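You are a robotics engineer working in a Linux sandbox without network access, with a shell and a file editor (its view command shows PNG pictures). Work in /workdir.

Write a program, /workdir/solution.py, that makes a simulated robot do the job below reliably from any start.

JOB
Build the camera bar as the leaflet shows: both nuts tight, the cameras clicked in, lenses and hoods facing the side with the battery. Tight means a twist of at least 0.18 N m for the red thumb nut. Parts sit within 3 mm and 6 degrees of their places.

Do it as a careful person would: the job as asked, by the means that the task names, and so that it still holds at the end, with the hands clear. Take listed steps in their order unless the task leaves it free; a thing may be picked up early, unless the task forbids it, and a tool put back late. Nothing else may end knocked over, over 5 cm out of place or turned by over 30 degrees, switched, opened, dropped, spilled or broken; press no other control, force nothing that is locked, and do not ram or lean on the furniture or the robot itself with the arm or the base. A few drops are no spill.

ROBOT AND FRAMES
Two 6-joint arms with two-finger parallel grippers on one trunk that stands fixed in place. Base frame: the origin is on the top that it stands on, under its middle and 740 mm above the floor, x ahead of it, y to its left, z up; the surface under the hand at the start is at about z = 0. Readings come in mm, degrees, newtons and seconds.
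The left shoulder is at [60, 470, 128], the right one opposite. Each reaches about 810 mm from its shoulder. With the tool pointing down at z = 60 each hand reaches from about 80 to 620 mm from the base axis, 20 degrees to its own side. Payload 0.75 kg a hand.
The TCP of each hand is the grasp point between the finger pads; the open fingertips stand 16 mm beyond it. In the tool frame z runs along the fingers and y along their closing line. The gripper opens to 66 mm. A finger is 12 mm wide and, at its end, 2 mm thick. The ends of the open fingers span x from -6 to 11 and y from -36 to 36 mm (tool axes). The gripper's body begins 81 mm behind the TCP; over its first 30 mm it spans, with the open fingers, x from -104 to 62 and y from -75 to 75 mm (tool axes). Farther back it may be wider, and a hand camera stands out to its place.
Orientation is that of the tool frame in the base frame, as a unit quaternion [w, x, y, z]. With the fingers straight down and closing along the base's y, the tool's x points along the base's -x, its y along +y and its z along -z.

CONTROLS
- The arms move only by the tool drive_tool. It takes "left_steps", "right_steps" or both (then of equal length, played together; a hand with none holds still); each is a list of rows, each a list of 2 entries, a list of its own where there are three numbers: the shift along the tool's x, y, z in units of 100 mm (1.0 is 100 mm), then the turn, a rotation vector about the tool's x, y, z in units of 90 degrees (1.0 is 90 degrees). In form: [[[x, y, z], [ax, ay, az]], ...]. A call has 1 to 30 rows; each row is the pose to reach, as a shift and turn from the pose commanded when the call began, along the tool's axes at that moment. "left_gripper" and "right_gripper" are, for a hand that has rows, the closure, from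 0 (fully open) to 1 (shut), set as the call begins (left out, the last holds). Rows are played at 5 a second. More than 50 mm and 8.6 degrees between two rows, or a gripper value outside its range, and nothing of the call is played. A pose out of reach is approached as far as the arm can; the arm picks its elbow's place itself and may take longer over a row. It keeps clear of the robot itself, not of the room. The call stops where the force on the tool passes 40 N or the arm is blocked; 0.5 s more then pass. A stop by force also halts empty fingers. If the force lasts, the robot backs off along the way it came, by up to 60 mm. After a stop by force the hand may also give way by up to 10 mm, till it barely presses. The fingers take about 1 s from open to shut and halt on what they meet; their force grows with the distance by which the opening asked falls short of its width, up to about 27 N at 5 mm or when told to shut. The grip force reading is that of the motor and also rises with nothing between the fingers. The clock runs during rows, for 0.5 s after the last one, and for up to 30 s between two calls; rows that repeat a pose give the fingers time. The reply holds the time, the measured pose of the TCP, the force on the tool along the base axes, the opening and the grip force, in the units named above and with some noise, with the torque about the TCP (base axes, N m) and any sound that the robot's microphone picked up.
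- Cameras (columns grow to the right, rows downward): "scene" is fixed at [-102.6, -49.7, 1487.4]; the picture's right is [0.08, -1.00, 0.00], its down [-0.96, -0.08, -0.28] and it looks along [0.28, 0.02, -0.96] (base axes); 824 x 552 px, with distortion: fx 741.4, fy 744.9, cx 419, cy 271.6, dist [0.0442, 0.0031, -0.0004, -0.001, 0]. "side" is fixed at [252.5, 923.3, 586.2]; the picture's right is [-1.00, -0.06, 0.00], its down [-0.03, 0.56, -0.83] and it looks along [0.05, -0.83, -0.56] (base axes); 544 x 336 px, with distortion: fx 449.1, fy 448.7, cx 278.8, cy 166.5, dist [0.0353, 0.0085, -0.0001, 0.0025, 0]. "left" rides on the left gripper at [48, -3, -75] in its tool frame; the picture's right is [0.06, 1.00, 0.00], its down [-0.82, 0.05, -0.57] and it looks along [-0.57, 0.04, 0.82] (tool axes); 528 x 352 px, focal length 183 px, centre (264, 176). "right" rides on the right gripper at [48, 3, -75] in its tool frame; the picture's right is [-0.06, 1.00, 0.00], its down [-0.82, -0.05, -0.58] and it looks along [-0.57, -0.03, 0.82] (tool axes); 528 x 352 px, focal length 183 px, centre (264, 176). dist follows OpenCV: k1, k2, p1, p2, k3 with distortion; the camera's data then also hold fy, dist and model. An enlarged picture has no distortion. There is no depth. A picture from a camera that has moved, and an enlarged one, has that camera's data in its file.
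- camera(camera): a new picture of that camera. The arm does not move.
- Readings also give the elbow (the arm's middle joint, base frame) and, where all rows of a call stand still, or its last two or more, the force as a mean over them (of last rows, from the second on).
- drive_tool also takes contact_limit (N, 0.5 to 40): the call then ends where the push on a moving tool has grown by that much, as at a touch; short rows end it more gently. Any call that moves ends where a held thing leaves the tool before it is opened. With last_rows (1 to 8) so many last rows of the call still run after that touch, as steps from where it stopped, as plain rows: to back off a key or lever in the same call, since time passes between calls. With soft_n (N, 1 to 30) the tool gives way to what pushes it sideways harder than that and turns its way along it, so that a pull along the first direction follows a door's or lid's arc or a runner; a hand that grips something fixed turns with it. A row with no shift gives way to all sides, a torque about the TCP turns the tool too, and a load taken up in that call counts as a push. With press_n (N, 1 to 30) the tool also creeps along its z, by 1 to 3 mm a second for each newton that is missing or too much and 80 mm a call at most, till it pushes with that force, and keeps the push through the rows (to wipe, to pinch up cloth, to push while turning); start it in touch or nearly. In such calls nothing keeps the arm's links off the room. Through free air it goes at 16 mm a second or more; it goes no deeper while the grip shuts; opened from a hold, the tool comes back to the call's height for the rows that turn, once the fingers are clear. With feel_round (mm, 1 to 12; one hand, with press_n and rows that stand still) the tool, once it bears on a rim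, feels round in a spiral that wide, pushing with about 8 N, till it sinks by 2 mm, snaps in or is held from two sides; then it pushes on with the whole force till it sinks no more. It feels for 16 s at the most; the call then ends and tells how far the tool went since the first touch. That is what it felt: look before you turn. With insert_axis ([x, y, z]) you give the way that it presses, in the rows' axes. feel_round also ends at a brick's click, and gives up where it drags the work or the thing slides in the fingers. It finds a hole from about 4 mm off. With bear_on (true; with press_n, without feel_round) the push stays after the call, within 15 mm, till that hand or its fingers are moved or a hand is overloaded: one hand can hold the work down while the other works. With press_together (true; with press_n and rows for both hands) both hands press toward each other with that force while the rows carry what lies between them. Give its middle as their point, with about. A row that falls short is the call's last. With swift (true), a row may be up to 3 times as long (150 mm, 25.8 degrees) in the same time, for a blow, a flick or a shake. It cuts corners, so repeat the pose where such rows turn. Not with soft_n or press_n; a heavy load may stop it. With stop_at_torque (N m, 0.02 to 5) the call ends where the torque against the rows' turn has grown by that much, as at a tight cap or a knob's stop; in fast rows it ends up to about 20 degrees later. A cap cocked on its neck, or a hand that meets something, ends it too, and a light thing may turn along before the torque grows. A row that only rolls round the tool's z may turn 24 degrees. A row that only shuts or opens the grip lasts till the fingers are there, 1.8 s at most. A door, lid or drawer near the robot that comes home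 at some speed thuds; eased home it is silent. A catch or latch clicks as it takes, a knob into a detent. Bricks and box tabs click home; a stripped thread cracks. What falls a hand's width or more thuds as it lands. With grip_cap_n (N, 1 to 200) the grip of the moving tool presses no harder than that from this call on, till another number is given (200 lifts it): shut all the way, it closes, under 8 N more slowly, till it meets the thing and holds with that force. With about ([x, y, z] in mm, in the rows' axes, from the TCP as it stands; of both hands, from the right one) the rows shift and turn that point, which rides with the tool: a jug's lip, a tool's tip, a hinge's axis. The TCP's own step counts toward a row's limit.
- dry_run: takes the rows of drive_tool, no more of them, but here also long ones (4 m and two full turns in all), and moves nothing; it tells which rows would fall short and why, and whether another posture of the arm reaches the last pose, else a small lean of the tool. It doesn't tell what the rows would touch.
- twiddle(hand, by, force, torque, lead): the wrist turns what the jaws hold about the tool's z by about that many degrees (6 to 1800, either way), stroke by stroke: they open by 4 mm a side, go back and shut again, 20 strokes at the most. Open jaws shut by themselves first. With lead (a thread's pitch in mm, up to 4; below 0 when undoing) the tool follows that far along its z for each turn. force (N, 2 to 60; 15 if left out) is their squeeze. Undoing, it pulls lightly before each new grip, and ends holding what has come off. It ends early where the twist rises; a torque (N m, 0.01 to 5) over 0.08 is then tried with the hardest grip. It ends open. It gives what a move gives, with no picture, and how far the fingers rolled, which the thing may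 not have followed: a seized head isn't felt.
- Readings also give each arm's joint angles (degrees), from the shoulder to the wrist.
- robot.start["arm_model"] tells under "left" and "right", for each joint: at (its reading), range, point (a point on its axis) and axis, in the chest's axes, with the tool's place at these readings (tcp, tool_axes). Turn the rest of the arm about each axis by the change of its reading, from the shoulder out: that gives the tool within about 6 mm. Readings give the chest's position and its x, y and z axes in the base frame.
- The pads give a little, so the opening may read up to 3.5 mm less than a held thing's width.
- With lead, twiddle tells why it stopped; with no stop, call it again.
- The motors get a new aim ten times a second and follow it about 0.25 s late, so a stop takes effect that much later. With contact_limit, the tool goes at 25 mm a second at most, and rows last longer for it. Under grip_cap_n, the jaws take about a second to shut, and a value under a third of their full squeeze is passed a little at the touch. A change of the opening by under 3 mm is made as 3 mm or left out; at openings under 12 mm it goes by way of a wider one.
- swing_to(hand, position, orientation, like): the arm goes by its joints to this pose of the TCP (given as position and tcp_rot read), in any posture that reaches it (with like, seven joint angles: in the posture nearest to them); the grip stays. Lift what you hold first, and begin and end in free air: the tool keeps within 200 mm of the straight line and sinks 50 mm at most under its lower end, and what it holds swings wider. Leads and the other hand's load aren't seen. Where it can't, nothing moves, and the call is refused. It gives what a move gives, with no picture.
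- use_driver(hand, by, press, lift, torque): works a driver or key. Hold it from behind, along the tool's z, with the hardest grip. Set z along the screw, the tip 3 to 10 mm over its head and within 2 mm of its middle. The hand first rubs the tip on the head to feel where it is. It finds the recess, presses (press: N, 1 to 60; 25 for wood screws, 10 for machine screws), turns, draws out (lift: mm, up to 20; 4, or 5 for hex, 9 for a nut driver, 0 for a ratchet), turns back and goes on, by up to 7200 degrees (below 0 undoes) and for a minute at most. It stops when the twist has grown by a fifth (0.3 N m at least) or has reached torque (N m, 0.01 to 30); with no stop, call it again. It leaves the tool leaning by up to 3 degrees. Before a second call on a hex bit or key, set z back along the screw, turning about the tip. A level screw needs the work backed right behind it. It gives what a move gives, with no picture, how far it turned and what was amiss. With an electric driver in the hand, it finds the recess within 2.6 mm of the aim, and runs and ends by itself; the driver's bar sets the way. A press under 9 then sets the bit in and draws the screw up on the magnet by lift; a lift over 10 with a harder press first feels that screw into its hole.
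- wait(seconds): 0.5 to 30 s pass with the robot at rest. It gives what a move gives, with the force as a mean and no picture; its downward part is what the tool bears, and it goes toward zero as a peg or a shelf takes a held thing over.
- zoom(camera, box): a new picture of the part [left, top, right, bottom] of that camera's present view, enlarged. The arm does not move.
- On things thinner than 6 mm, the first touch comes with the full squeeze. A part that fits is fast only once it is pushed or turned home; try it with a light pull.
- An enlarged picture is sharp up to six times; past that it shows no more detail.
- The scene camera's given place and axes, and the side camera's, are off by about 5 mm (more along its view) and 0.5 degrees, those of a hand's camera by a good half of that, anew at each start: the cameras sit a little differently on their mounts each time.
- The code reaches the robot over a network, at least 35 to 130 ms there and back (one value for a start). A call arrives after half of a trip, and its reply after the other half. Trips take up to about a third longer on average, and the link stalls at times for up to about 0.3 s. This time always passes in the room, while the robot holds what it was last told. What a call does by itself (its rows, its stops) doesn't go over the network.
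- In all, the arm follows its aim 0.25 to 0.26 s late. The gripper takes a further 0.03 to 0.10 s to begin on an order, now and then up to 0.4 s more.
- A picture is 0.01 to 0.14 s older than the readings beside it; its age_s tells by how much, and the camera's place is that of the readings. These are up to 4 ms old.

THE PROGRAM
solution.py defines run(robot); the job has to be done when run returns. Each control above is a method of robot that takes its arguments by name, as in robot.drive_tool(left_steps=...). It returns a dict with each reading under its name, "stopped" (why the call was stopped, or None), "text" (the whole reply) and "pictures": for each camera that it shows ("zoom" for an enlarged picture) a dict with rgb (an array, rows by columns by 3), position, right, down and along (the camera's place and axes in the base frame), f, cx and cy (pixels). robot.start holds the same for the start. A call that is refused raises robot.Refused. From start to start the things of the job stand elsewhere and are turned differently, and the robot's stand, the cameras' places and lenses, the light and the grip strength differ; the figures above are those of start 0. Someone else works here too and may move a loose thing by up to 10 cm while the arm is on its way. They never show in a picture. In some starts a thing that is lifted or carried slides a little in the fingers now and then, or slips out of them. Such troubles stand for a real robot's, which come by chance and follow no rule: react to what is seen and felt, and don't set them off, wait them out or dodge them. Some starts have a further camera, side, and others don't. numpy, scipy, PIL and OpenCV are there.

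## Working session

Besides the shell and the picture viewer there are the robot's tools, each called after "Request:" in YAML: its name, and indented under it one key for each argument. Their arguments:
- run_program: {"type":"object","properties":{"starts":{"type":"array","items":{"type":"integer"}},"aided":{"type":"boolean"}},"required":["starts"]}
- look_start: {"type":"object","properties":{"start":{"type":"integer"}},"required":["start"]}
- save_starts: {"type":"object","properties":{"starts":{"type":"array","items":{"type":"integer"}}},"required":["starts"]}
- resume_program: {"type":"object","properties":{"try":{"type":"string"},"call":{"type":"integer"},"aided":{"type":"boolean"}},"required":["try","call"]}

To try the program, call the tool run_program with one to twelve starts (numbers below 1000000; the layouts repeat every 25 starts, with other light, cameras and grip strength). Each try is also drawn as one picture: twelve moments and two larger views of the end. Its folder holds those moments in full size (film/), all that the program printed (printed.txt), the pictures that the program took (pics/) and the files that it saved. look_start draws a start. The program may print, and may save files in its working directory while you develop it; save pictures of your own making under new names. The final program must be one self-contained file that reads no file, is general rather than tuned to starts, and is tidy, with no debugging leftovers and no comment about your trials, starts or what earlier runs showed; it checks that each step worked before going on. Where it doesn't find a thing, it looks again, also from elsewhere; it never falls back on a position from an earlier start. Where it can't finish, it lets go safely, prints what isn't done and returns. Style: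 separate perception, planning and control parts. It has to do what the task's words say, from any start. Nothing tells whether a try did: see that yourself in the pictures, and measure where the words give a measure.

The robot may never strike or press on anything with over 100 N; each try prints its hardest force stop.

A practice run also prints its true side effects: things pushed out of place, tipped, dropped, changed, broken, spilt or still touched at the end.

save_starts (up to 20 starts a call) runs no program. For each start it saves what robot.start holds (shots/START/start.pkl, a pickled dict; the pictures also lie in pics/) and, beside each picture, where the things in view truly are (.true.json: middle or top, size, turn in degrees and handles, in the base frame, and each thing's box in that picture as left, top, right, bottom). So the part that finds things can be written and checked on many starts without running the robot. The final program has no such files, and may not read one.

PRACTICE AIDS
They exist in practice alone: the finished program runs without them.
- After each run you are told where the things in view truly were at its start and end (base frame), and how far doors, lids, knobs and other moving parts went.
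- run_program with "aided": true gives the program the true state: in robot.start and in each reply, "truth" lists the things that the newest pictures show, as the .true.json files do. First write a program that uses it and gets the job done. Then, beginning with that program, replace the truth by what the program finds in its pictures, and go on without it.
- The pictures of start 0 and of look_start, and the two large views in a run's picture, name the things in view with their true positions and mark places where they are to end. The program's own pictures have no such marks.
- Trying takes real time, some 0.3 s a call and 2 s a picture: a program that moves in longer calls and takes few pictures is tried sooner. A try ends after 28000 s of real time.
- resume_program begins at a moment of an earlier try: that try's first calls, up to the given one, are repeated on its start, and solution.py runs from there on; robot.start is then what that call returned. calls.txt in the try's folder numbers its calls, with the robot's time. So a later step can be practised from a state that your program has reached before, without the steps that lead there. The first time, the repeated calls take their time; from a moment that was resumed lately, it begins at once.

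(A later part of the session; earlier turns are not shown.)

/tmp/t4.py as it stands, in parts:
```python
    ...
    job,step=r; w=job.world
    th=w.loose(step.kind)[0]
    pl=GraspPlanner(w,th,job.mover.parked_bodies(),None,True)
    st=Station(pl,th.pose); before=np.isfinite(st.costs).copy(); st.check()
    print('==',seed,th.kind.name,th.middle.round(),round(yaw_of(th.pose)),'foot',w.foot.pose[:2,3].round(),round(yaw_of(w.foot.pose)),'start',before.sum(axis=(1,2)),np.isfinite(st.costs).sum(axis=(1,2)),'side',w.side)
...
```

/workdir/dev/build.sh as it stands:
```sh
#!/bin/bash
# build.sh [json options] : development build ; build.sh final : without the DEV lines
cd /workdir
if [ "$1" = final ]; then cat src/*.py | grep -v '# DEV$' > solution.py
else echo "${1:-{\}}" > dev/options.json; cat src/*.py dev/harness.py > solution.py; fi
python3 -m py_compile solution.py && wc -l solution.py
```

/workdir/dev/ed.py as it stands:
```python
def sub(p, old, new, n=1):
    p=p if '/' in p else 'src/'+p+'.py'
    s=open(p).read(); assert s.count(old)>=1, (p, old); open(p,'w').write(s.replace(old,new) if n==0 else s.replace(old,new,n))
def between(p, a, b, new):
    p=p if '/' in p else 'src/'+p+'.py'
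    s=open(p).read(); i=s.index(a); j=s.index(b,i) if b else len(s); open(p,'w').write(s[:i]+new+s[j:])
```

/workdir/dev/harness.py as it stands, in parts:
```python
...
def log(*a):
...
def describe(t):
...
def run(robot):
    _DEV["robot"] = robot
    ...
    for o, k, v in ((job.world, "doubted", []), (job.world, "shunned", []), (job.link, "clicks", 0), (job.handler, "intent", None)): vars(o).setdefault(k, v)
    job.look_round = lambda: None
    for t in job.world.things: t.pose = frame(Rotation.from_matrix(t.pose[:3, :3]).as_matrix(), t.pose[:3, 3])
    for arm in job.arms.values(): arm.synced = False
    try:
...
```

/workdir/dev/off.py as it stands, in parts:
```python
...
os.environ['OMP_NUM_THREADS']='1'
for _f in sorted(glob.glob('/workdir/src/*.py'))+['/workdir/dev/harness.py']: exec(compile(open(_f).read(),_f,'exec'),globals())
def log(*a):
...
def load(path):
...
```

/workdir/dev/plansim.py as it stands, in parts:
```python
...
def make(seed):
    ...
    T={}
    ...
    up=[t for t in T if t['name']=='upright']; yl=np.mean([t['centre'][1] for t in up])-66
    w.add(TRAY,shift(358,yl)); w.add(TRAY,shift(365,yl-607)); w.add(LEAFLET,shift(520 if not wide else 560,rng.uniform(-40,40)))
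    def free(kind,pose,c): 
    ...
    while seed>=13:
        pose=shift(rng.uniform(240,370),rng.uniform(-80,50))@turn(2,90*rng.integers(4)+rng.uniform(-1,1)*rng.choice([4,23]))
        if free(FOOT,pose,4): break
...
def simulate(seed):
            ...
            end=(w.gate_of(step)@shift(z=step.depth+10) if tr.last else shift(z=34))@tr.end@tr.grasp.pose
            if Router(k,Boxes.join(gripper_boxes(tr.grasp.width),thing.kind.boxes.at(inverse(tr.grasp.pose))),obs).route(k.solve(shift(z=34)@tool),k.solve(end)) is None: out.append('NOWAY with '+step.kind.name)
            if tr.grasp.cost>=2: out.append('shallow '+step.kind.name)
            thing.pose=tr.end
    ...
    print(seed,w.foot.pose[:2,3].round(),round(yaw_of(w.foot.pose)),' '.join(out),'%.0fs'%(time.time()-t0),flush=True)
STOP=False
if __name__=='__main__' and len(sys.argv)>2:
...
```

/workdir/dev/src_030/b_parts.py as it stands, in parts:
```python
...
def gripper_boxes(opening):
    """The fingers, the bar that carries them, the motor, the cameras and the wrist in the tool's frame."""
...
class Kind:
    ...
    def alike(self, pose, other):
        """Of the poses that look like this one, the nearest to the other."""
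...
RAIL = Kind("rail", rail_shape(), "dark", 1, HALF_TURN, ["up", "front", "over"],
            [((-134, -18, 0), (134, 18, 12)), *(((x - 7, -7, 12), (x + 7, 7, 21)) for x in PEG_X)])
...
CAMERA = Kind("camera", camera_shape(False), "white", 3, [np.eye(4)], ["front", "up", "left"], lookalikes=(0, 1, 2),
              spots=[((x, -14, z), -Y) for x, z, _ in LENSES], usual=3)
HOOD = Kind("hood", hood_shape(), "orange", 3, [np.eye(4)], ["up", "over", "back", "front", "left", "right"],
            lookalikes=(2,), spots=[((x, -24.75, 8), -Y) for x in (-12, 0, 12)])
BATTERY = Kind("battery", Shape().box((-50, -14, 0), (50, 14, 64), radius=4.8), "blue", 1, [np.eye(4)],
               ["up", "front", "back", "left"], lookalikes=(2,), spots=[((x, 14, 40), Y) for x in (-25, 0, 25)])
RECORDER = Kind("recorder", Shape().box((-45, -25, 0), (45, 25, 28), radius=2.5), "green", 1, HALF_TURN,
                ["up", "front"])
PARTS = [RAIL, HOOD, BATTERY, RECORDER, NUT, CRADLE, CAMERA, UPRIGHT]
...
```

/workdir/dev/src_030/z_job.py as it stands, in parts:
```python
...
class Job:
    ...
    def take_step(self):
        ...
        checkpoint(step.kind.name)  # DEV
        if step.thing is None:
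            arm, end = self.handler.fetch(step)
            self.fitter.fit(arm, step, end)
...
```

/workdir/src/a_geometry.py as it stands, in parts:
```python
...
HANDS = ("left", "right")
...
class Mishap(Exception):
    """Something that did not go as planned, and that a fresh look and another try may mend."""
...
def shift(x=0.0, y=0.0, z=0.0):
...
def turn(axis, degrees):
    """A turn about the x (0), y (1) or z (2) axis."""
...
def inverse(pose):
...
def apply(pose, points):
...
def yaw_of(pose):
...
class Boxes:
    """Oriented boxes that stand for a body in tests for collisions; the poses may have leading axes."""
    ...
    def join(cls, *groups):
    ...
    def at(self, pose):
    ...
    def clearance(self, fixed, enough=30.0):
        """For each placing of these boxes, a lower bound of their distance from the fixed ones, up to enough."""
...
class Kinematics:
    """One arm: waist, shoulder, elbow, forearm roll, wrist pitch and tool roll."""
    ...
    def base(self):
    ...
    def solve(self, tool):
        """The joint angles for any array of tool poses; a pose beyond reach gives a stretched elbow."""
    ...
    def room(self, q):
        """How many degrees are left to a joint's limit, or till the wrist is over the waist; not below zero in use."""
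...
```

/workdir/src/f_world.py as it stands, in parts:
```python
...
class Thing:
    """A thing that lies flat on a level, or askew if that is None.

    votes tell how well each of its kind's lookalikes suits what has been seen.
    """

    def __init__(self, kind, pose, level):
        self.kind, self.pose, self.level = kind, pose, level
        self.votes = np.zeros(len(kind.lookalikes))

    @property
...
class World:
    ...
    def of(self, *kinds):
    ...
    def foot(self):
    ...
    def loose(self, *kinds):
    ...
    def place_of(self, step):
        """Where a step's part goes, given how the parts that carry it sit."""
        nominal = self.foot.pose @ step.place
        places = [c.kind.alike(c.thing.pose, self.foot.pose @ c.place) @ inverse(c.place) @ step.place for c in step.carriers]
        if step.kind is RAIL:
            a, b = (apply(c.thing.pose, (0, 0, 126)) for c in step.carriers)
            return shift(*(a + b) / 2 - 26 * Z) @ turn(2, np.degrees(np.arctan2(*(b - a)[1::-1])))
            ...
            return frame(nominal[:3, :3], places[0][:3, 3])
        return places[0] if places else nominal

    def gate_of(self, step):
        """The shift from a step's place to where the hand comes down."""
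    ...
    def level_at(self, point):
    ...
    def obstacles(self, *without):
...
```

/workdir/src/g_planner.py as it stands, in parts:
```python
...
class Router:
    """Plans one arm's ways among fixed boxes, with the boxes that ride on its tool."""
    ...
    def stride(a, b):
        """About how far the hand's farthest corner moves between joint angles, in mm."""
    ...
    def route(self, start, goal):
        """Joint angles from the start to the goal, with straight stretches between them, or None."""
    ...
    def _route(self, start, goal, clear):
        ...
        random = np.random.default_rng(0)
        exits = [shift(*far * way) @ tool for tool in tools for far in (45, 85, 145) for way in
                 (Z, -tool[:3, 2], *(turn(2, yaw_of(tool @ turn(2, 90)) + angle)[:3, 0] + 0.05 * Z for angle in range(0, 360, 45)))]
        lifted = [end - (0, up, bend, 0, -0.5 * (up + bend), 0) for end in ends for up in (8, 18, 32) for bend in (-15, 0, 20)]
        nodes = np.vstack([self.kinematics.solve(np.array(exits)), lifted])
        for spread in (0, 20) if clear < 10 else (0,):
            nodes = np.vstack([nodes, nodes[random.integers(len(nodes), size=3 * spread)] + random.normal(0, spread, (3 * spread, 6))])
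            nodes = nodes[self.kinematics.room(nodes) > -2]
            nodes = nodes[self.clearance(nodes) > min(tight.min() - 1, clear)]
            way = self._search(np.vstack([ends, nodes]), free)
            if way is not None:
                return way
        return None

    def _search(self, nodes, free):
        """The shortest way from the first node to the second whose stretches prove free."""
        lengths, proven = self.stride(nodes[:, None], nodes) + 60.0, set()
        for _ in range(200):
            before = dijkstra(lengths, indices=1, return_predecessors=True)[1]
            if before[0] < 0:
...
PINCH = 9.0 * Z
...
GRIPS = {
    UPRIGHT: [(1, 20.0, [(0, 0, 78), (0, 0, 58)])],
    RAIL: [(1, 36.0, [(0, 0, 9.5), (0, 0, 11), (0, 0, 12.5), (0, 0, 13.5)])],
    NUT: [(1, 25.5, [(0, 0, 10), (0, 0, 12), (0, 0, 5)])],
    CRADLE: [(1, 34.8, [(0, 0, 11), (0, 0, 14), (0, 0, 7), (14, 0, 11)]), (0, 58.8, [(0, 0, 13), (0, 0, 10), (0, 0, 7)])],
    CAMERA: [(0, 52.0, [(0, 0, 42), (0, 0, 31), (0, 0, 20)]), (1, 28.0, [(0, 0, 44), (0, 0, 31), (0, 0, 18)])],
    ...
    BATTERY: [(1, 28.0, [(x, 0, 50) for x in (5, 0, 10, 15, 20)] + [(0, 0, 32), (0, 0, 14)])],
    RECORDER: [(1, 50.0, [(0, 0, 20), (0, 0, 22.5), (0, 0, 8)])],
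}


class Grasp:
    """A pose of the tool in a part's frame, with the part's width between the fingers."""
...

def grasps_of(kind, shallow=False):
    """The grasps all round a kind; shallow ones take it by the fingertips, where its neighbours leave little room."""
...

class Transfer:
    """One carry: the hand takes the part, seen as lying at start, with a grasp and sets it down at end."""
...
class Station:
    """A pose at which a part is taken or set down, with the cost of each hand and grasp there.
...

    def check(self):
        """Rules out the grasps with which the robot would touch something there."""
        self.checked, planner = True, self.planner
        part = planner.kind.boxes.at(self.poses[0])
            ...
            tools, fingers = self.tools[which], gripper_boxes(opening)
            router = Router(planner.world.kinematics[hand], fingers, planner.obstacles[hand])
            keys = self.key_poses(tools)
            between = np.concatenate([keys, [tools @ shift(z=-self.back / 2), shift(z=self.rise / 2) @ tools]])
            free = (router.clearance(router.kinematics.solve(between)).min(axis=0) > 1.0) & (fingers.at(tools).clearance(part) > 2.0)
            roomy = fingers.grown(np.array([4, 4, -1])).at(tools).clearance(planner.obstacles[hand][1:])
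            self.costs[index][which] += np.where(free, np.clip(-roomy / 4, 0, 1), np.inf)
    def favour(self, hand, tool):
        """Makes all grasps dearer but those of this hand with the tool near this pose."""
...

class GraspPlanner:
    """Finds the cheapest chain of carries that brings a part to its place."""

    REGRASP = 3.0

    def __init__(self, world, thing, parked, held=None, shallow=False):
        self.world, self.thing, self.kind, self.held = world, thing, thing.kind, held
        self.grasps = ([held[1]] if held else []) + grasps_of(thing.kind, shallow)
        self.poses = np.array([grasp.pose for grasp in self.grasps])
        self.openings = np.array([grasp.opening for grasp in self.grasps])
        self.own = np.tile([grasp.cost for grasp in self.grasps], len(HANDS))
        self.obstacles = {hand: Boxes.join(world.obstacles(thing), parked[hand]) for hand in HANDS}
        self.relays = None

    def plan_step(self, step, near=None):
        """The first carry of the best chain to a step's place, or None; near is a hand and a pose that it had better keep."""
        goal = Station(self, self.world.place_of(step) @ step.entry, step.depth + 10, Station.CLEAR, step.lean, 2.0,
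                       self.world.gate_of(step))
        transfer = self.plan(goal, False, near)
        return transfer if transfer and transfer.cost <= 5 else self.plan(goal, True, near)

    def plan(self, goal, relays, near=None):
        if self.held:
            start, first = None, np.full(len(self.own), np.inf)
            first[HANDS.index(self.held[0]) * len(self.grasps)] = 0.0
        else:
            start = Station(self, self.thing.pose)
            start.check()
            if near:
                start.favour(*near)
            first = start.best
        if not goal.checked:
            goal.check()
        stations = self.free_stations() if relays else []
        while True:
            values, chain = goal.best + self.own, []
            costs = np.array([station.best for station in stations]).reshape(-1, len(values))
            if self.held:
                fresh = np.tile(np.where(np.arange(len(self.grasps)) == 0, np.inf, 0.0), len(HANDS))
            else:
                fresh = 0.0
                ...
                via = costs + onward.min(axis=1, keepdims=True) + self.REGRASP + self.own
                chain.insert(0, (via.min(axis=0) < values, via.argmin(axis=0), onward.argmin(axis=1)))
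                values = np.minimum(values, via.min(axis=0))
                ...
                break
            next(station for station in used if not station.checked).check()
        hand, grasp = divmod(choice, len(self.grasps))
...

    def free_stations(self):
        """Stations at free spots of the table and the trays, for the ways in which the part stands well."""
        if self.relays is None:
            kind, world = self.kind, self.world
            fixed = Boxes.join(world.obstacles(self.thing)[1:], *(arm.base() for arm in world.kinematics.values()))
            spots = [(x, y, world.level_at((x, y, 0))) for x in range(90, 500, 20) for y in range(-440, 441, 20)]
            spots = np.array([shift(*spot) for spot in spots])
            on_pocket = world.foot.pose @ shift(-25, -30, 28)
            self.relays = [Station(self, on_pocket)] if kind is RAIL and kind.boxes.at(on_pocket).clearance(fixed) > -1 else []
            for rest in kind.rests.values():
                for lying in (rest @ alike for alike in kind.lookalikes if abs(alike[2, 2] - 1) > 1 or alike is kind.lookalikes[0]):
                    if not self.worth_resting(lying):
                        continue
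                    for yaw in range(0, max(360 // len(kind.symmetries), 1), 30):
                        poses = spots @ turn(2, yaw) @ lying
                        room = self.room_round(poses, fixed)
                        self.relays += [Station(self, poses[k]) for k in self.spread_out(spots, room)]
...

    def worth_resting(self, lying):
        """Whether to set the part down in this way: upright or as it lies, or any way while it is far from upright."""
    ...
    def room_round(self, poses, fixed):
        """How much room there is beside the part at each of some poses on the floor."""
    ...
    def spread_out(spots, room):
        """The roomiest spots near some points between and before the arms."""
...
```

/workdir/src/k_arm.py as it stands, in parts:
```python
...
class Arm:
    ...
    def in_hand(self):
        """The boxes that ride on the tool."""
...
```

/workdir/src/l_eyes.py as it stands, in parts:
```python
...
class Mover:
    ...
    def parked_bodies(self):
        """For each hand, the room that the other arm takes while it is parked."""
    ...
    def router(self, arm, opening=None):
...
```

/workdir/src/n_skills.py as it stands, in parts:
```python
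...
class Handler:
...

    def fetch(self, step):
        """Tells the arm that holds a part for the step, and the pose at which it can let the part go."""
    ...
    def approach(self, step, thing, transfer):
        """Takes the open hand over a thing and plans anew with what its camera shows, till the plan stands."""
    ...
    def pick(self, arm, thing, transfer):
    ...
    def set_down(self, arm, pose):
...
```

```bash
cd /workdir; export OMP_NUM_THREADS=1; python3 - <<'E'
s=open('dev/plansim.py').read()
s=s.replace("""            if Router(k,Boxes.join(gripper_boxes(tr.grasp.width),thing.kind.boxes.at(inverse(tr.grasp.pose))),obs).route(k.solve(shift(z=34)@tool),k.solve(end)) is None: out.append('NOWAY with '+step.kind.name)
""","""            rt=Router(k,Boxes.join(gripper_boxes(tr.grasp.width),thing.kind.boxes.at(inverse(tr.grasp.pose))),obs); a,b=k.solve(shift(z=34)@tool),k.solve(end)
            if rt.route(a,b) is None:
                out.append('NOWAY with '+step.kind.name); print('   ',step.kind.name,tr.hand,tr.last,a.round(),b.round(),rt.clearance(np.array([a,b])).round(1),k.room(np.array([a,b])).round(1),tool[:3,3].round(),end[:3,3].round())
                CASES.append((rt,a,b))
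""").replace("STOP=False","STOP=False; CASES=[]")
s+="""    pickle.dump([(rt.kinematics.hand,rt.in_hand.poses,rt.in_hand.halves,rt.obstacles.poses,rt.obstacles.halves,a,b) for rt,a,b in CASES],open('/tmp/cases%s.pkl'%sys.argv[1],'wb'))
"""
open('dev/plansim.py','w').write(s)
E
(python3 dev/plansim.py 0 4 > /tmp/p1.txt 2>&1 &) ; python3 dev/plansim.py 11 16 > /tmp/p2.txt 2>&1; cat /tmp/p1.txt /tmp/p2.txt | grep '^  '
```

```text
    recorder right True [81. 33. 74. -2. 69. 21.] [43. 30. 79. 13. 55. 35.] [4.6 1.5] [33.  35.8] [150.  39.  29.] [427. -71.  70.]
    camera right True [106.  16. 121. -53.  72. 137.] [  75.   31.   60.  -37.   79. -103.] [30. 10.] [28.7 35.3] [ 123. -140.   20.] [310.  22. 194.]
    camera right False [ 19.  25.  98. -47.  48.  93.] [109.  15. 119. -50.  76. -44.] [19. 30.] [40.4 40.6] [ 556. -415.   21.] [ 103. -140.   71.]
    camera right False [ 12.  13. 113.  38.  44.  97.] [112.  21. 119. -55.  80. 142.] [23. 30.] [35.7 23.5] [ 456. -303.   26.] [ 102. -140.   58.]
    hood right False [  8.  12. 107.  -0.  61.   3.] [ 77.  30.  79.   0.  71. -13.] [20. 30.] [52.8 35.6] [ 441. -417.   28.] [170.   4.  58.]
    recorder right False [  23.   29.  103.   80.   53. -122.] [  68.   31.   98.   86.   43. -117.] [ 1.9 30. ] [29.6 24.1] [ 453. -135.   30.] [138.  86.  64.]
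    battery left True [-14.  33.  68.  -0.  79.  89.] [-71.  27.  78.  14.  70.  19.] [30.  15.5] [33.1 39.5] [554. 351.  59.] [265.  16.  99.]
    hood right False [ 14.  14. 104.  -0.  62. 121.] [ 75.  31.  77.   0.  71. -15.] [23. 30.] [44.6 34.6] [ 442. -372.   28.] [190.   4.  58.]
    hood right False [ 27.   0. 130.   1.  80.   1.] [ 79.  41.  65.  24.  53. 128.] [19.  10.2] [29.8 25. ] [ 228. -383.   27.] [112. 137.  61.]
    battery left False [-9. 45. 47.  0. 84. -1.] [-81.  12. 100.   2.  63. -22.] [30.  21.9] [21.3 53.6] [623. 378.  59.] [130.  61.  93.]
    camera right False [12. 50. 44.  0. 86. 20.] [  83.   53.   39.    0.   89. -127.] [30.   5.9] [16.1 13.5] [ 616. -357.   23.] [130. 100.  57.]
    recorder right True [ 82.  47.  48.   3.  81. -38.] [46. 27. 84. 12. 52. 40.] [30.   1.5] [18.7 38.7] [130.  99.  29.] [406. -70.  70.]
    battery right True [ 83.  35.  63.   0.  81. 143.] [  53.   11.  103.   10.   56. -132.] [ 5.9 15.5] [23.5 34. ] [128.  44.  59.] [ 292. -108.   99.]
```

```bash
cd /workdir; export OMP_NUM_THREADS=1; cat > /tmp/t5.py <<'E'
exec(open('/workdir/dev/off.py').read())
import time
st=pickle.load(open('/workdir/shots/0/start.pkl','rb'))
for f in glob.glob('/tmp/cases*.pkl'):
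  for hand,hp,hh,op,oh,a,b in pickle.load(open(f,'rb')):
    rt=Router(Kinematics(hand,st),Boxes(hp,hh),Boxes(op,oh))
    J=np.linspace(a,b,12); t0=time.time(); way=rt.route(a,b)
    body=rt.kinematics.body(J,rt.in_hand)
    worst=[int(np.argmin([Boxes(body.poses[i:i+1],body.halves).clearance(rt.obstacles[j:j+1])[0] for j in range(len(oh))])) for i in (3,6,9)]
    print(hand,rt.clearance(J).round(),worst,None if way is None else len(way),round(time.time()-t0,1))
E
python3 /tmp/t5.py
```

```text
right [ 20.  19.  13.   8. -11. -30. -49. -39.  -9.   8.  21.  30.] [34, 48, 19] None 7.8
right [  2. -15. -19. -33. -44. -52. -60. -45. -14.  -4.  22.  30.] [29, 48, 36] None 6.6
left [ 30.  21.  17.  17.  18.  16.  -9. -30. -33. -31. -13.  15.] [7, 38, 38] None 5.9
right [ 23.  16.   8.   8.   8.  -9. -28. -29. -16.  12.  21.  30.] [35, 49, 20] None 6.6
right [ 19.  13.  13.  15.   3. -16. -31. -34. -48. -39. -31.  10.] [10, 49, 50] None 8.3
left [ 30.  12. -33. -41.  -3.  27.  17.  -9. -29. -26. -19.  22.] [15, 36, 35] None 7.4
right [ 30.  22. -34. -12.  20.   5. -18. -42. -17. -18.  -4.   6.] [15, 43, 35] None 5.3
right [ 30.  14.  -5. -19. -22. -22. -41. -46. -43. -43. -16.   2.] [35, 48, 48] None 6.2
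right [  6. -15. -16. -22. -27. -25. -26. -14. -10.  -5.   7.  15.] [33, 33, 34] None 6.9
right [  5. -18. -23. -41. -54. -40. -41. -40. -31. -33. -12.   2.] [50, 48, 48] None 5.9
right [ 30.  15.  -2. -21. -36. -32.  -9.   9.  18.   2. -10.  10.] [2, 2, 37] None 6.3
right [ 19.  17.  -6.   4. -29. -36. -39. -45. -26.  -9.  16.  30.] [49, 29, 29] None 10.0
right [ 23.  12.  -6. -21. -28. -34. -33. -29. -19.  -5.  13.  30.] [10, 0, 0] None 10.5
```

```bash
cd /workdir; export OMP_NUM_THREADS=1; cat > /tmp/e2.py <<'E'
exec(open('dev/ed.py').read())
between('g_planner','        exits = [shift','    def _search','''        exits = [shift(*far * way) @ tool for tool in tools for far in (45, 85, 145) for way in
                 (Z, -tool[:3, 2], *(turn(2, yaw_of(tool) + angle)[:3, 0] + 0.05 * Z for angle in range(0, 360, 45)))]
        lifted = [end - (0, up, bend, 0, -0.5 * (up + bend), 0)
                  for end in ends for up in (8, 18, 32, 46) for bend in (-15, 0, 20)]
        nodes, least = np.vstack([self.kinematics.solve(np.array(exits)), lifted]), min(tight.min() - 1.5, clear)
        for spread in (0, 20) if clear < 10 else (0,):
            stray = nodes[random.integers(len(nodes), size=3 * spread)] + random.normal(0, spread, (3 * spread, 6))
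            nodes = np.vstack([nodes, stray])
            nodes = nodes[(self.kinematics.room(nodes) > -2) & (self.clearance(nodes) > least)]
            way = self._search(np.vstack([ends, nodes]), least, free)
            if way is not None:
                return way
        return None

''')
sub('g_planner','''    def _search(self, nodes, free):
        """The shortest way from the first node to the second whose stretches prove free."""
        lengths, proven = self.stride(nodes[:, None], nodes) + 60.0, set()
        for _ in range(200):
''','''    def _search(self, nodes, least, free):
        """The shortest way from the first node to the second whose stretches prove free.

        While none does, ever more points of all long stretches are tried at once for the least clearance.
        """
        lengths, proven = self.stride(nodes[:, None], nodes) + 60.0, set()
        for attempt in range(200):
            share = {6: 0.5, 12: 0.27, 18: 0.73, 40: 0.13, 50: 0.87}.get(attempt)
            if share:
                a, b = np.nonzero(np.triu(lengths > 250))
                hit = self.clearance(nodes[a] + share * (nodes[b] - nodes[a]), least + 1) < least
                lengths[a[hit], b[hit]] = lengths[b[hit], a[hit]] = 0.0
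''')
E
python3 /tmp/e2.py; python3 /tmp/t5.py
```

```text
right [ 20.  19.  13.   8. -11. -30. -49. -39.  -9.   8.  21.  30.] [34, 48, 19] 4 0.3
right [  2. -15. -19. -33. -44. -52. -60. -45. -14.  -4.  22.  30.] [29, 48, 36] 5 0.3
left [ 30.  21.  17.  17.  18.  16.  -9. -30. -33. -31. -13.  15.] [7, 38, 38] 3 0.5
right [ 23.  16.   8.   8.   8.  -9. -28. -29. -16.  12.  21.  30.] [35, 49, 20] 4 0.4
right [ 19.  13.  13.  15.   3. -16. -31. -34. -48. -39. -31.  10.] [10, 49, 50] 4 1.4
left [ 30.  12. -33. -41.  -3.  27.  17.  -9. -29. -26. -19.  22.] [15, 36, 35] 5 0.4
right [ 30.  22. -34. -12.  20.   5. -18. -42. -17. -18.  -4.   6.] [15, 43, 35] 4 1.6
right [ 30.  14.  -5. -19. -22. -22. -41. -46. -43. -43. -16.   2.] [35, 48, 48] 5 0.4
right [  6. -15. -16. -22. -27. -25. -26. -14. -10.  -5.   7.  15.] [33, 33, 34] 4 1.4
right [  5. -18. -23. -41. -54. -40. -41. -40. -31. -33. -12.   2.] [50, 48, 48] 6 0.5
right [ 30.  15.  -2. -21. -36. -32.  -9.   9.  18.   2. -10.  10.] [2, 2, 37] 4 0.4
right [ 19.  17.  -6.   4. -29. -36. -39. -45. -26.  -9.  16.  30.] [49, 29, 29] 4 0.5
right [ 23.  12.  -6. -21. -28. -34. -33. -29. -19.  -5.  13.  30.] [10, 0, 0] 4 0.4
```

```bash
cd /workdir; export OMP_NUM_THREADS=1; cat > /tmp/e3.py <<'E'
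exec(open('dev/ed.py').read())
sub('g_planner','''    RECORDER: [(1, 50.0, [(0, 0, 20), (0, 0, 22.5), (0, 0, 8)])],
}
''','''    RECORDER: [(1, 50.0, [(0, 0, 20), (0, 0, 22.5), (0, 0, 8)])],
}
AWKWARD_GRIPS = {CAMERA: [(2, 62.0, [(0, 0, 31)])], HOOD: [(1, 49.5, [(0, 0, 19)])]}
''')
between('g_planner','def grasps_of','class Transfer','''def grasps_of(kind, awkward):
    """The grasps all round a kind; the awkward ones, across it or by the fingertips, are for where there is little room."""
    angles = [a + b for a in (0, 90, 180, 270) for b in (0, 5, 10, 15, 22, 30, 38, 45, 52, 60, 68, 75, 80, 85)]
    grasps = []
    for order, (axis, width, points) in enumerate(GRIPS[kind] + awkward * AWKWARD_GRIPS.get(kind, [])):
        across, cost = (turn(2, 90), np.eye(4), turn(0, 90))[axis], 0.4 * order if order < len(GRIPS[kind]) else 3.0
        for (rank, point), angle, flip in itertools.product(enumerate(points), angles, (0, 180)):
            pose = shift(*point) @ across @ turn(1, angle) @ turn(2, flip) @ shift(*-PINCH)
            for back in (0, 5, 10) if awkward else (0,):
                if not back or (np.abs(apply(pose, (0, 0, 11 - back)) - kind.middle) < kind.size / 2).all():
                    grasps.append(Grasp(pose @ shift(z=-back), width, cost + 0.25 * rank + 0.4 * back))
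    return grasps


''')
sub('g_planner','''    def check(self):
        """Rules out the grasps with which the robot would touch something there."""
''','''    def check(self, obstacles):
        """Rules out the grasps with which the robot would touch an obstacle there, or its own parked arm."""
''')
sub('g_planner','''fingers, planner.obstacles[hand])''','''fingers, Boxes.join(obstacles, planner.parked[hand]))''')
sub('g_planner','''            free = (router.clearance(router.kinematics.solve(between)).min(axis=0) > 1.0) & (fingers.at(tools).clearance(part) > 2.0)
''','''            free = router.clearance(router.kinematics.solve(between)).min(axis=0) > 1.0
            free &= fingers.at(tools).clearance(part) > 1.9
''')
sub('g_planner','clearance(planner.obstacles[hand][1:])','clearance(obstacles[1:])')
between('g_planner','class GraspPlanner','            values, chain','''class GraspPlanner:
    """Finds the cheapest chain of carries that brings a part to a step's place.

    held is the hand and grasp that have it now. For a step that is not yet due, the first carry only sets it aside.
    """

    REGRASP = 3.0

    def __init__(self, world, thing, step, parked, held=None, awkward=False):
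        self.world, self.thing, self.kind, self.step = world, thing, thing.kind, step
        self.parked, self.held, self.early = parked, held, step is not world.next_step
        self.grasps = ([held[1]] if held else []) + grasps_of(thing.kind, awkward)
        self.poses = np.array([grasp.pose for grasp in self.grasps])
        self.openings = np.array([grasp.opening for grasp in self.grasps])
        self.own = np.tile([grasp.cost for grasp in self.grasps], len(HANDS))
        self.future = Boxes.join(world.obstacles(thing), *world.boxes_before(step))

    def hemmed_in(self):
        """Whether the room and the grown build will leave hardly any grasp, even with all loose parts gone."""
        start, world = Station(self, self.thing.pose), self.world
        start.check(Boxes.join(world.obstacles(*world.loose(*PARTS)), *world.boxes_before(self.step)))
        return np.isfinite(start.costs).sum() < 6

    def plan(self, near=None):
        """The first carry of the best chain, or None; near is a hand and a pose that it had better keep."""
        if self.held:
            start, first = None, np.full(len(self.own), np.inf)
            first[HANDS.index(self.held[0]) * len(self.grasps)] = 0.0
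        else:
            start = Station(self, self.thing.pose)
            start.check(self.world.obstacles(self.thing))
            if near:
                start.favour(*near)
            first = start.best
        if not np.isfinite(first).any():
            return None
        step = self.step
        goal = Station(self, self.world.place_of(step) @ step.entry, step.depth + 10, Station.CLEAR, step.lean, 2.0,
                       self.world.gate_of(step))
        goal.check(self.future)
        direct = None if self.early else self.chain(start, first, goal, [])
        return direct if direct and direct.cost <= 5 else self.chain(start, first, goal, self.free_stations())

    def chain(self, start, first, goal, stations):
        """The first carry of the best chain by way of up to three stations, which are checked only as they are used."""
        fresh = np.tile(np.where((np.arange(len(self.grasps)) == 0) & bool(self.held), np.inf, 0.0), len(HANDS))
        while True:
''')
between('g_planner','            if self.held:\n                fresh','                chain.insert','''            for level in range(3 if stations else 0):
                onward = costs + values + fresh
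                via = costs + onward.min(axis=1, keepdims=True) + self.REGRASP + self.own
                if self.early and level == 2:
                    values = np.full(len(values), np.inf)
''')
sub('g_planner','if not station.checked).check()','if not station.checked).check(self.future)')
between('g_planner','    def free_stations','    def worth_resting','''    def free_stations(self):
        """Stations at free spots of the table and the trays, for the ways in which the part stands well."""
        kind, world = self.kind, self.world
        fixed = Boxes.join(world.obstacles(self.thing)[1:], *(arm.base() for arm in world.kinematics.values()))
        spots = np.array([shift(x, y, world.level_at((x, y, 0))) for x in range(90, 500, 20) for y in range(-440, 441, 20)])
        on_pocket = world.foot.pose @ shift(-25, -30, 28)
        stations = [Station(self, on_pocket)] if kind is RAIL and kind.boxes.at(on_pocket).clearance(fixed) > -1 else []
        overturns = [alike for alike in kind.lookalikes if alike[2, 2] < 0]
        for rest, overturn in itertools.product(kind.rests.values(), [np.eye(4)] + overturns):
            if self.worth_resting(rest @ overturn):
                for yaw in range(0, 360 // len(kind.symmetries), 30):
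                    poses = spots @ turn(2, yaw) @ rest @ overturn
                    stations += [Station(self, poses[k]) for k in self.spread_out(spots, self.room_round(poses, fixed))]
        return stations

''')
sub('f_world','''        nominal = self.foot.pose @ step.place
''','''        nominal = self.foot.pose @ step.place
        if not step.carriers or not all(carrier.thing for carrier in step.carriers):
            return nominal
''')
sub('f_world','return places[0] if places else nominal','return places[0]')
sub('f_world','''    def gate_of(self''','''    def last_step(self, kind):
        return [step for step in self.steps if step.kind is kind][-1]

    def boxes_before(self, step):
        """The room that the parts will take which have yet to be built in before a step."""
        return [early.kind.boxes.at(self.foot.pose @ early.place) for early in self.steps[:self.steps.index(step)]
                if not early.thing]

    def gate_of(self''')
sub('f_world','''    votes tell how well each of its kind's lookalikes suits what has been seen.
''','''    votes tell how well each of its kind's lookalikes suits what has been seen, and vetted that it has been made
    sure that a hand can still take it when its turn comes.
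''')
sub('f_world','''        self.votes = np.zeros(len(kind.lookalikes))
''','''        self.votes, self.vetted = np.zeros(len(kind.lookalikes)), False
''')
between('n_skills','    def plan(self','    def fetch','''    def holder(self, thing):
        return next((arm for arm in self.arms.values() if arm.thing is thing), None)

    def plan(self, step, thing, near=None):
        arm = self.holder(thing)
        for awkward in (False, True):
            planner = GraspPlanner(self.world, thing, step, self.mover.parked_bodies(), arm and (arm.hand, arm.grasp), awkward)
            transfer = planner.plan(near)
            if transfer:
                break
        log("  plan", thing.kind.name, thing.middle, describe(transfer))  # DEV
        return transfer

    def clear_way(self, step):
        """Sets aside the parts of later steps that a hand still holds, or that would be hemmed in by then."""
        later = [thing for thing in self.world.loose(*PARTS) if thing.kind is not step.kind]
        for thing in sorted(later, key=lambda thing: not self.holder(thing)):
            vetted, thing.vetted, own = thing.vetted, True, self.world.last_step(thing.kind)
            if self.holder(thing) or not vetted and GraspPlanner(self.world, thing, own, self.mover.parked_bodies()).hemmed_in():
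                self.set_aside(thing)

    def set_aside(self, thing):
        """Moves a part of a later step to a free spot, if that can be done; tells whether it has."""
        step = self.world.last_step(thing.kind)
        transfer = self.plan(step, thing)
        if transfer and transfer.start is not None:
            transfer = self.approach(step, thing, transfer)
            if self.pick(self.arms[transfer.hand], thing, transfer):
                transfer = self.plan(step, thing) or transfer
        if transfer:
            self.set_down(self.arms[transfer.hand], transfer.end)
        return bool(transfer)

    def choose(self, step):
        """The part to be built in next, with its first carry: one that is held or badly seated, or else the easiest."""
        things, place = self.world.loose(step.kind), apply(self.world.place_of(step), step.kind.middle)
        things = ([thing for thing in things if self.holder(thing)]
                  or [thing for thing in things if np.linalg.norm(thing.middle - place) < 35] or things)
        plans = [(thing, self.plan(step, thing)) for thing in things]
        if any(transfer for _, transfer in plans):
            return min((plan for plan in plans if plan[1]), key=lambda plan: plan[1].cost)
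        neighbours = [(np.linalg.norm(other.middle - thing.middle), other) for thing in things
                      for other in self.world.loose(*PARTS) if other.kind is not step.kind]
        for distance, other in sorted(neighbours, key=lambda entry: entry[0]):
            if distance < 130 and self.set_aside(other):
                break
        raise Mishap(f"no {step.kind.name} can be taken as things lie")

''')
sub('z_job','''        if step.thing is None:
''','''        self.handler.clear_way(step)
        if step.thing is None:
''')
s=open('dev/plansim.py').read()
s=s.replace("""        n=0
""","""        n=0
        def aside(thing):
            tr=h.plan(w.last_step(thing.kind),thing); out.append('aside-%s%s'%(thing.kind.name[:3],'' if tr else '-NONE'))
            if tr: thing.pose=tr.end; assert not tr.last
            return bool(tr)
        h.set_aside=aside; h.clear_way(step)
        try: h.choose(step) if 0 else None
        except Mishap: pass
""").replace("90*rng.integers(4)","-90*rng.integers(3)").replace("520 if not wide else 560","520")
open('dev/plansim.py','w').write(s)
s=open('dev/harness.py').read()
s=s.replace("    job.look_round = lambda: None\n","    job.look_round = lambda: None\n    for t in job.world.things: vars(t).setdefault('vetted', True)\n")
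open('dev/harness.py','w').write(s)
E
python3 /tmp/e3.py; sed -n '/def chain/,/def free_stations/p' src/g_planner.py; (timeout 570 python3 dev/plansim.py 0 13 > /tmp/p1.txt 2>&1 &) ; timeout 570 python3 dev/plansim.py 13 28 > /tmp/p2.txt 2>&1; cat /tmp/p1.txt /tmp/p2.txt
```

```text
    def chain(self, start, first, goal, stations):
        """The first carry of the best chain by way of up to three stations, which are checked only as they are used."""
        fresh = np.tile(np.where((np.arange(len(self.grasps)) == 0) & bool(self.held), np.inf, 0.0), len(HANDS))
        while True:
            values, chain = goal.best + self.own, []
            costs = np.array([station.best for station in stations]).reshape(-1, len(values))
            for level in range(3 if stations else 0):
                onward = costs + values + fresh
                via = costs + onward.min(axis=1, keepdims=True) + self.REGRASP + self.own
                if self.early and level == 2:
                    values = np.full(len(values), np.inf)
                chain.insert(0, (via.min(axis=0) < values, via.argmin(axis=0), onward.argmin(axis=1)))
                values = np.minimum(values, via.min(axis=0))
            choice = int(np.argmin(first + values))
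            if not np.isfinite(first[choice] + values[choice]):
                return None
            used, link = [], choice
            for better, station, onward in chain:
                if better[link]:
                    used.append(stations[station[link]])
                    link = onward[station[link]]
            if all(station.checked for station in used):
                break
            next(station for station in used if not station.checked).check(self.future)
        hand, grasp = divmod(choice, len(self.grasps))
        start, end = (s and s.poses[s.costs[hand, :, grasp].argmin()] for s in (start, (used + [goal])[0]))
        return Transfer(HANDS[hand], self.grasps[grasp], start, end, not used, first[choice] + values[choice])

    def free_stations(self):
0 [366. -39.] 3 aside-cam n33/0 n33/11 cra1 rec1 bat1 35s
1 [280.  21.] -88 aside-hoo n33/0 n33/5 cam1 cam1 cam2 hoo1 hoo1 42s
2 [356. -27.] -86 n33/1 n33/0 nut1 cra1 cam1 cam1 hoo1 rec1 bat1 44s
3 [316. -76.] -172 rai1 n33/0 nut1 n33/0 nut1 cam1 cam1 48s
4 [291. -58.] -157 aside-hoo rai1 n33/0 nut1 n33/0 nut1 cam1 cam1 50s
5 [321. -50.] -93 n33/1 n33/0 cam1 26s
6 [289.  34.] -19 aside-hoo aside-cam n33/0 n33/0 cra1 cra1 cra1 cam1 hoo1 rec1 64s
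7 [335.  10.] -90 aside-cam aside-cam n33/0 n33/0 cam1 cam1 hoo1 hoo1 37s
8 [309.  -8.] 177 n33/0 n33/0 cam1 cam1 cam1 37s
9 [243.  49.] -173 aside-hoo n33/0 n33/0 cam1 cam2 43s
10 [313. -44.] -89 aside-bat-NONE n33/0 n33/0 cam1 cam1 cam1 FAIL battery [([596.0, 244.0, 32.0], [0.0, 0.0, 1.0])] 31s
11 [333. -44.] -94 aside-rec aside-cam n33/4 n33/0 nut1 cam1 hoo1 37s
12 [335.  10.] -90 aside-cam n33/0 n33/0 cam2 39s
13 [351.  25.] 177 n33/6 n33/0 cam1 cam1 34s
14 [287.  11.] -83 aside-hoo n33/0 n33/7 cam2 hoo1 33s
15 [346. -35.] 1 n33/0 n33/7 cra1 cam1 cam1 hoo1 rec1 bat1 48s
16 [243.  34.] -21 aside-hoo n33/0 n33/0 cra1 cam1 cam1 44s
17 [261.  -7.] 178 aside-hoo aside-cam n33/7 n33/0 cam1 cam1 cam2 42s
18 [333. -43.] -86 n33/1 n33/0 cam1 hoo1 rec1 27s
19 [360. -44.] 178 aside-hoo rai1 n33/0 nut1 n33/0 cam1 cam1 cam1 51s
20 [298.   3.] -92 n33/0 n33/12 cam1 cam2 hoo1 47s
21 [319.  12.] -89 aside-cam n33/0 n33/11 cra1 cam1 cam2 hoo1 bat1 35s
22 [266. -68.] -2 n33/0 n33/6 nut1 hoo1 rec1 bat1 35s
23 [323. -63.] -89 n33/4 n33/0 nut1 cam1 cam1 cam2 hoo1 FAIL recorder [([308.0, 205.0, 18.0], [0.0, 0.0, 1.0])] bat1 49s
24 [293.  -5.] 3 aside-cam n33/0 n33/0 cam1 rec2 bat1 43s
25 [269.  20.] -7 aside-hoo n33/0 n33/0 cam2 rec1 bat1 54s
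```

```bash
cd /workdir; export OMP_NUM_THREADS=1; sed -i 's/st.check()/st.check(w.obstacles(th))/; s/GraspPlanner(w,th,job.mover.parked_bodies(),None,True)/GraspPlanner(w,th,step,job.mover.parked_bodies(),None,True)/; s/^    th=w.loose(step.kind)\[0\]/    th=w.loose(step.kind)[0]; print([(t.kind.name,t.middle.round().tolist()) for t in w.loose(*PARTS)])/' /tmp/t4.py; (python3 /tmp/t4.py 10 > /tmp/p1.txt 2>&1 &) ; python3 /tmp/t4.py 23 > /tmp/p2.txt 2>&1; cat /tmp/p1.txt /tmp/p2.txt; grep -h "leaflet" runs/0{26,27,28,29,30,31}*/log.txt | sort -u | cut -c1-80 | head -20
```

```text
[('battery', [596.0, 244.0, 32.0])]
== 10 battery [596. 244.  32.] 171 foot [313. -44.] -89 start [317   0] [0 0] side 635
   (-18.2, 0, 28.0, 4.75, [0.78, -0.12, -0.62], {'leaflet': (-18.2, 0)})
   (-18.5, 0, 28.0, 2.75, [0.78, -0.12, -0.62], {'leaflet': (-18.5, 0)})
   (-18.7, 0, 28.0, 5.0, [0.78, -0.12, -0.62], {'leaflet': (-18.7, 0)})
   (-19.1, 0, 28.0, 3.0, [0.78, -0.12, -0.62], {'leaflet': (-19.1, 0)})
[('recorder', [308.0, 205.0, 18.0]), ('battery', [149.0, 271.0, 32.0])]
== 23 recorder [308. 205.  18.] 157 foot [323. -63.] -89 start [452   0] [350   0] side 635
   feasible: [(0, 50.0, 0), (0, 50.0, 4), (0, 50.0, 9), (0, 50.0, 10), (0, 50.0, 14), (0, 50.0, 15), (0, 50.0, 21), (0, 50.0, 22), (0, 50.0, 29), (0, 50.0, 30), (0, 50.0, 37), (0, 50.0, 38), (0, 50.0, 44), (0, 50.0, 45)]
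  13   leaflet 0.82 [527.81 -45.11 4.26]
  13   leaflet 0.83 [520.6 2.92 -2.18]
  13   leaflet 0.85 [518.89 20.58 4.11]
  16   leaflet 0.84 [524.62 -36.42 9.7]
  16   leaflet 0.85 [451.75 15.17 -1.36]
  16   leaflet 0.85 [524.57 -48.38 2.02]
  85   leaflet 0.83 [514.86 5.73 3.01]
  86   leaflet 0.82 [519.53 -42.1 2.59]
  88   leaflet 0.85 [519.77 26.98 5.09]
  93   leaflet 0.84 [520.81 -39.57 6.3]
  94   leaflet 0.85 [518.84 -39.05 4.04]
  97   leaflet 0.85 [465.89 7.54 6.15]
```

```bash
cd /workdir; export OMP_NUM_THREADS=1; sed -i 's/shift(520,rng.uniform(-40,40))/shift(520,ft["centre"][1])/' dev/plansim.py; cat > /tmp/t6.py <<'E'
import sys; sys.argv=sys.argv[:1]
exec(open('/workdir/dev/plansim.py').read())
job=make(10); w=job.world; th=w.of(BATTERY)[0]; print(describe(job.handler.plan(w.last_step(BATTERY),th)))
job=make(23); w=job.world
w.things=[t for t in w.things if t.kind not in PARTS]
print('goal grasps per hand for recorder/battery by foot pose')
for yaw in (-90,0,180):
  for y in (-80,-60,-40,0,50):
    row=[]
    for x in (240,280,323,366):
        r=[]
        for dy in (-4,4):
          w.foot.pose=shift(x,y)@turn(2,yaw+dy)
          for step in w.steps[-2:]:
            th=Thing(step.kind,np.eye(4),0)
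            pl=GraspPlanner(w,th,step,job.mover.parked_bodies())
            goal=Station(pl,w.place_of(step)@step.entry,step.depth+10,Station.CLEAR,step.lean,2.0,w.gate_of(step)); goal.check(pl.future)
            r.append('%d/%d'%tuple(np.isfinite(goal.costs).any(axis=1).sum(axis=1)))
        row.append(' '.join(r).ljust(26))
    print(yaw,y,'|'.join(row),flush=True)
E
python3 /tmp/t6.py
```

```text
left cost 4.4 relay tilt 10/10 end [150 60 0] w 28
goal grasps per hand for recorder/battery by foot pose
-90 -80 0/0 1/2 0/0 1/2           |0/0 1/2 0/0 1/2           |0/0 3/2 0/0 1/3           |0/0 3/2 0/4 1/3           
-90 -60 4/0 1/2 4/0 1/2           |4/0 1/2 0/0 1/2           |4/0 3/2 0/0 1/3           |0/0 3/2 0/4 1/3           
-90 -40 4/0 1/2 4/0 1/2           |4/0 1/2 4/0 1/2           |4/0 3/2 4/0 1/3           |4/0 3/2 0/4 1/3           
-90 0 4/0 1/2 4/0 1/2           |4/0 1/2 4/0 1/2           |4/0 3/2 4/0 1/3           |4/0 3/1 4/4 1/3           
-90 50 4/0 1/0 4/0 1/1           |4/0 1/0 4/0 1/0           |4/0 3/0 4/0 1/0           |4/0 3/0 4/4 3/0           
0 -80 0/4 0/3 0/4 0/3           |0/4 0/3 0/4 0/3           |0/4 0/3 0/4 0/3           |0/4 0/3 0/4 0/3           
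0 -60 0/4 0/3 0/4 0/3           |0/4 0/3 0/4 0/3           |0/4 0/3 0/4 0/3           |0/4 0/3 0/4 0/3           
0 -40 0/4 0/3 0/4 0/3           |0/4 0/3 0/4 0/3           |0/4 0/3 0/4 0/3           |0/4 0/3 0/4 0/3           
0 0 0/4 0/3 0/4 0/3           |0/4 0/3 0/4 0/3           |0/4 0/3 0/4 0/3           |0/4 0/3 0/4 0/3           
0 50 4/4 3/3 4/4 3/3           |0/4 3/3 0/4 0/3           |0/4 1/3 0/4 0/3           |0/4 0/3 0/4 0/3           
180 -80 4/4 3/3 4/4 3/3           |4/4 3/0 4/4 3/0           |4/4 3/0 4/4 3/0           |4/4 0/0 4/4 2/0           
180 -60 4/4 3/0 4/4 3/0           |4/4 3/0 4/4 3/0           |4/4 3/0 4/4 3/0           |4/0 2/0 4/4 3/0           
180 -40 4/4 3/0 4/4 3/0           |4/4 3/0 4/4 3/0           |4/0 3/0 4/4 3/0           |4/0 3/0 4/0 3/0           
180 0 4/0 3/0 4/0 3/0           |4/0 3/0 4/0 3/0           |4/0 3/0 4/0 3/0           |4/0 3/0 4/0 3/0           
180 50 4/0 3/0 4/0 3/0           |4/0 3/0 4/0 3/0           |4/0 3/0 4/0 3/0           |4/0 3/0 4/0 3/0           
```

```bash
cd /workdir; export OMP_NUM_THREADS=1; cat > /tmp/t7.py <<'E'
import sys; sys.argv=sys.argv[:1]
exec(open('/workdir/dev/plansim.py').read())
job=make(23); w=job.world
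w.things=[t for t in w.things if t.kind not in PARTS]
step=w.steps[-2]; w.foot.pose=shift(323,-70)@turn(2,-90)
obs=Boxes.join(w.obstacles(),*w.boxes_before(step))
place=w.place_of(step)@step.entry
angles=[-45,-38,-30,-22,-15,-10,-5,0,5,10,15,22,30,38,45]
print('        ',*['%7d'%a for a in angles])
for x in (-25,-12,0,12,25):
  for z in (20,22.5):
   for flip in (0,180):
    row=[]
    for a in angles:
        tool=place@shift(x,0,z)@turn(1,180+a)@turn(2,flip)@shift(*-PINCH)
        keys=np.array([tool,tool@shift(z=-34),shift(z=20)@tool,tool@shift(z=-17),shift(z=10)@tool])
        c=gripper_boxes(59).at(keys).clearance(obs).min(); s=''
        for hand in HANDS:
            k=w.kinematics[hand]; q=k.solve(keys)
            if k.room(q).min()>1.5: s+=hand[0].upper() if Router(k,gripper_boxes(59),obs).clearance(q).min()>min(c-0.1,1) else hand[0]
        row.append('%4.1f%-2s'%(max(c,-9),s) if c>-4 else '      ')
    print('%3d %2d %3d'%(x,z,flip),*['%7s'%r for r in row])
E
python3 /tmp/t7.py
```

```text
             -45     -38     -30     -22     -15     -10      -5       0       5      10      15      22      30      38      45
-25 20   0                                                                           1.1    -2.7R   -1.2R   -2.5R                 
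-25 20 180                                                                          -0.2R   -0.9R   -1.2R   -2.2R                 
-25 22   0                                                                           1.3    -2.8R   -3.4R   -3.2R                 
-25 22 180                                                                          -0.7R   -0.9R   -3.4R   -3.2R                 
-12 20   0                                                          -1.4     1.2                                                  
-12 20 180                                                          -3.4R    1.1R                                                 
-12 22   0                                                          -1.4     1.4                                                  
-12 22 180                                                          -3.4R    2.9R                                                 
  0 20   0                                                   1.1    -1.4                                                          
  0 20 180                                                  -0.5R    0.6R                                                         
  0 22   0                                                   1.4    -1.4                                                          
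  0 22 180                                                  -0.5R    0.6R                                                         
 12 20   0                  -2.6L   -2.2L   -3.5L    0.9                                                                          
 12 20 180                  -2.6LR  -2.2R   -3.5R    1.1R   -3.3R                                                                 
 12 22   0                                  -3.9L    2.2                                                            -4.0R         
 12 22 180                                           1.4R   -3.5R                                                                 
 25 20   0                  -2.2L    0.4L   -2.0                                                                    -1.6R   -1.7  
 25 20 180                  -2.5LR   0.8LR  -0.0R                                                                   -2.6R   -1.7  
 25 22   0                  -1.4L    0.2L   -2.7                                                                    -3.8R   -0.9  
 25 22 180                  -1.7LR   0.2LR  -0.7R                                                                           -0.9  
```

```bash
cd /workdir; export OMP_NUM_THREADS=1; python3 - <<'E'
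exec(open('dev/ed.py').read())
sub('g_planner','[(0, 0, 20), (0, 0, 22.5), (0, 0, 8)]','[(0, 0, 20)] + [(x, 0, 22.5) for x in (0, 12, 6, 18)] + [(0, 0, 8)]')
sub('g_planner','''    def check(self, obstacles):
        """Rules out the grasps with which the robot would touch an obstacle there, or its own parked arm."""''','''    def check(self, obstacles, least=1.0):
        """Rules out the grasps with which the robot's boxes come nearer than least to an obstacle or the parked arm."""''')
sub('g_planner','.min(axis=0) > 1.0\n','.min(axis=0) > least\n')
sub('g_planner','''        goal.check(self.future)
''','''        goal.check(self.future, -1.0 if self.awkward else 1.0)
''')
sub('g_planner','''        self.parked, self.held, self.early = parked, held, step is not world.next_step''','''        self.parked, self.held, self.awkward, self.early = parked, held, awkward, step is not world.next_step''')
sub('n_skills','''        neighbours = [(np.linalg.norm(other.middle - thing.middle), other) for thing in things
''','''        neighbours = [(np.linalg.norm(other.middle - point), other) for point in [place] + [thing.middle for thing in things]
''')
sub('n_skills','if distance < 130 and','if distance < 150 and')
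E
sed -i 's/for yaw in (-90,0,180)/for yaw in (-90,)/; s/for y in (-80,-60,-40,0,50)/for y in (-120,-80,-60,0,50,100)/' /tmp/t6.py; python3 /tmp/t6.py; dev/build.sh '{"pictures":true}'
```

```text
left cost 4.4 relay tilt 10/10 end [150 60 0] w 28
goal grasps per hand for recorder/battery by foot pose
-90 -120 0/4 1/2 0/4 1/2           |0/4 1/2 0/4 1/2           |0/4 3/2 0/10 1/3          |0/6 3/2 0/12 0/3          
-90 -80 2/4 1/2 1/4 1/2           |1/4 1/2 0/4 1/2           |0/4 3/2 0/6 1/3           |0/4 3/2 0/12 1/3          
-90 -60 7/4 1/2 6/4 1/2           |6/4 1/2 2/4 1/2           |7/4 3/2 1/6 1/3           |1/4 3/2 0/12 1/3          
-90 0 8/4 1/2 8/4 1/2           |8/4 1/2 8/4 1/2           |12/4 3/2 8/5 1/3          |12/4 3/1 9/12 1/3         
-90 50 8/4 1/0 8/4 1/1           |8/4 1/0 8/4 1/0           |9/4 3/0 8/6 1/0           |12/4 3/0 8/12 3/0         
-90 100 8/4 1/0 8/4 1/0           |8/4 2/0 8/4 1/0           |9/4 3/0 8/12 1/0          |12/4 3/0 8/12 3/0         
2773 solution.py
```

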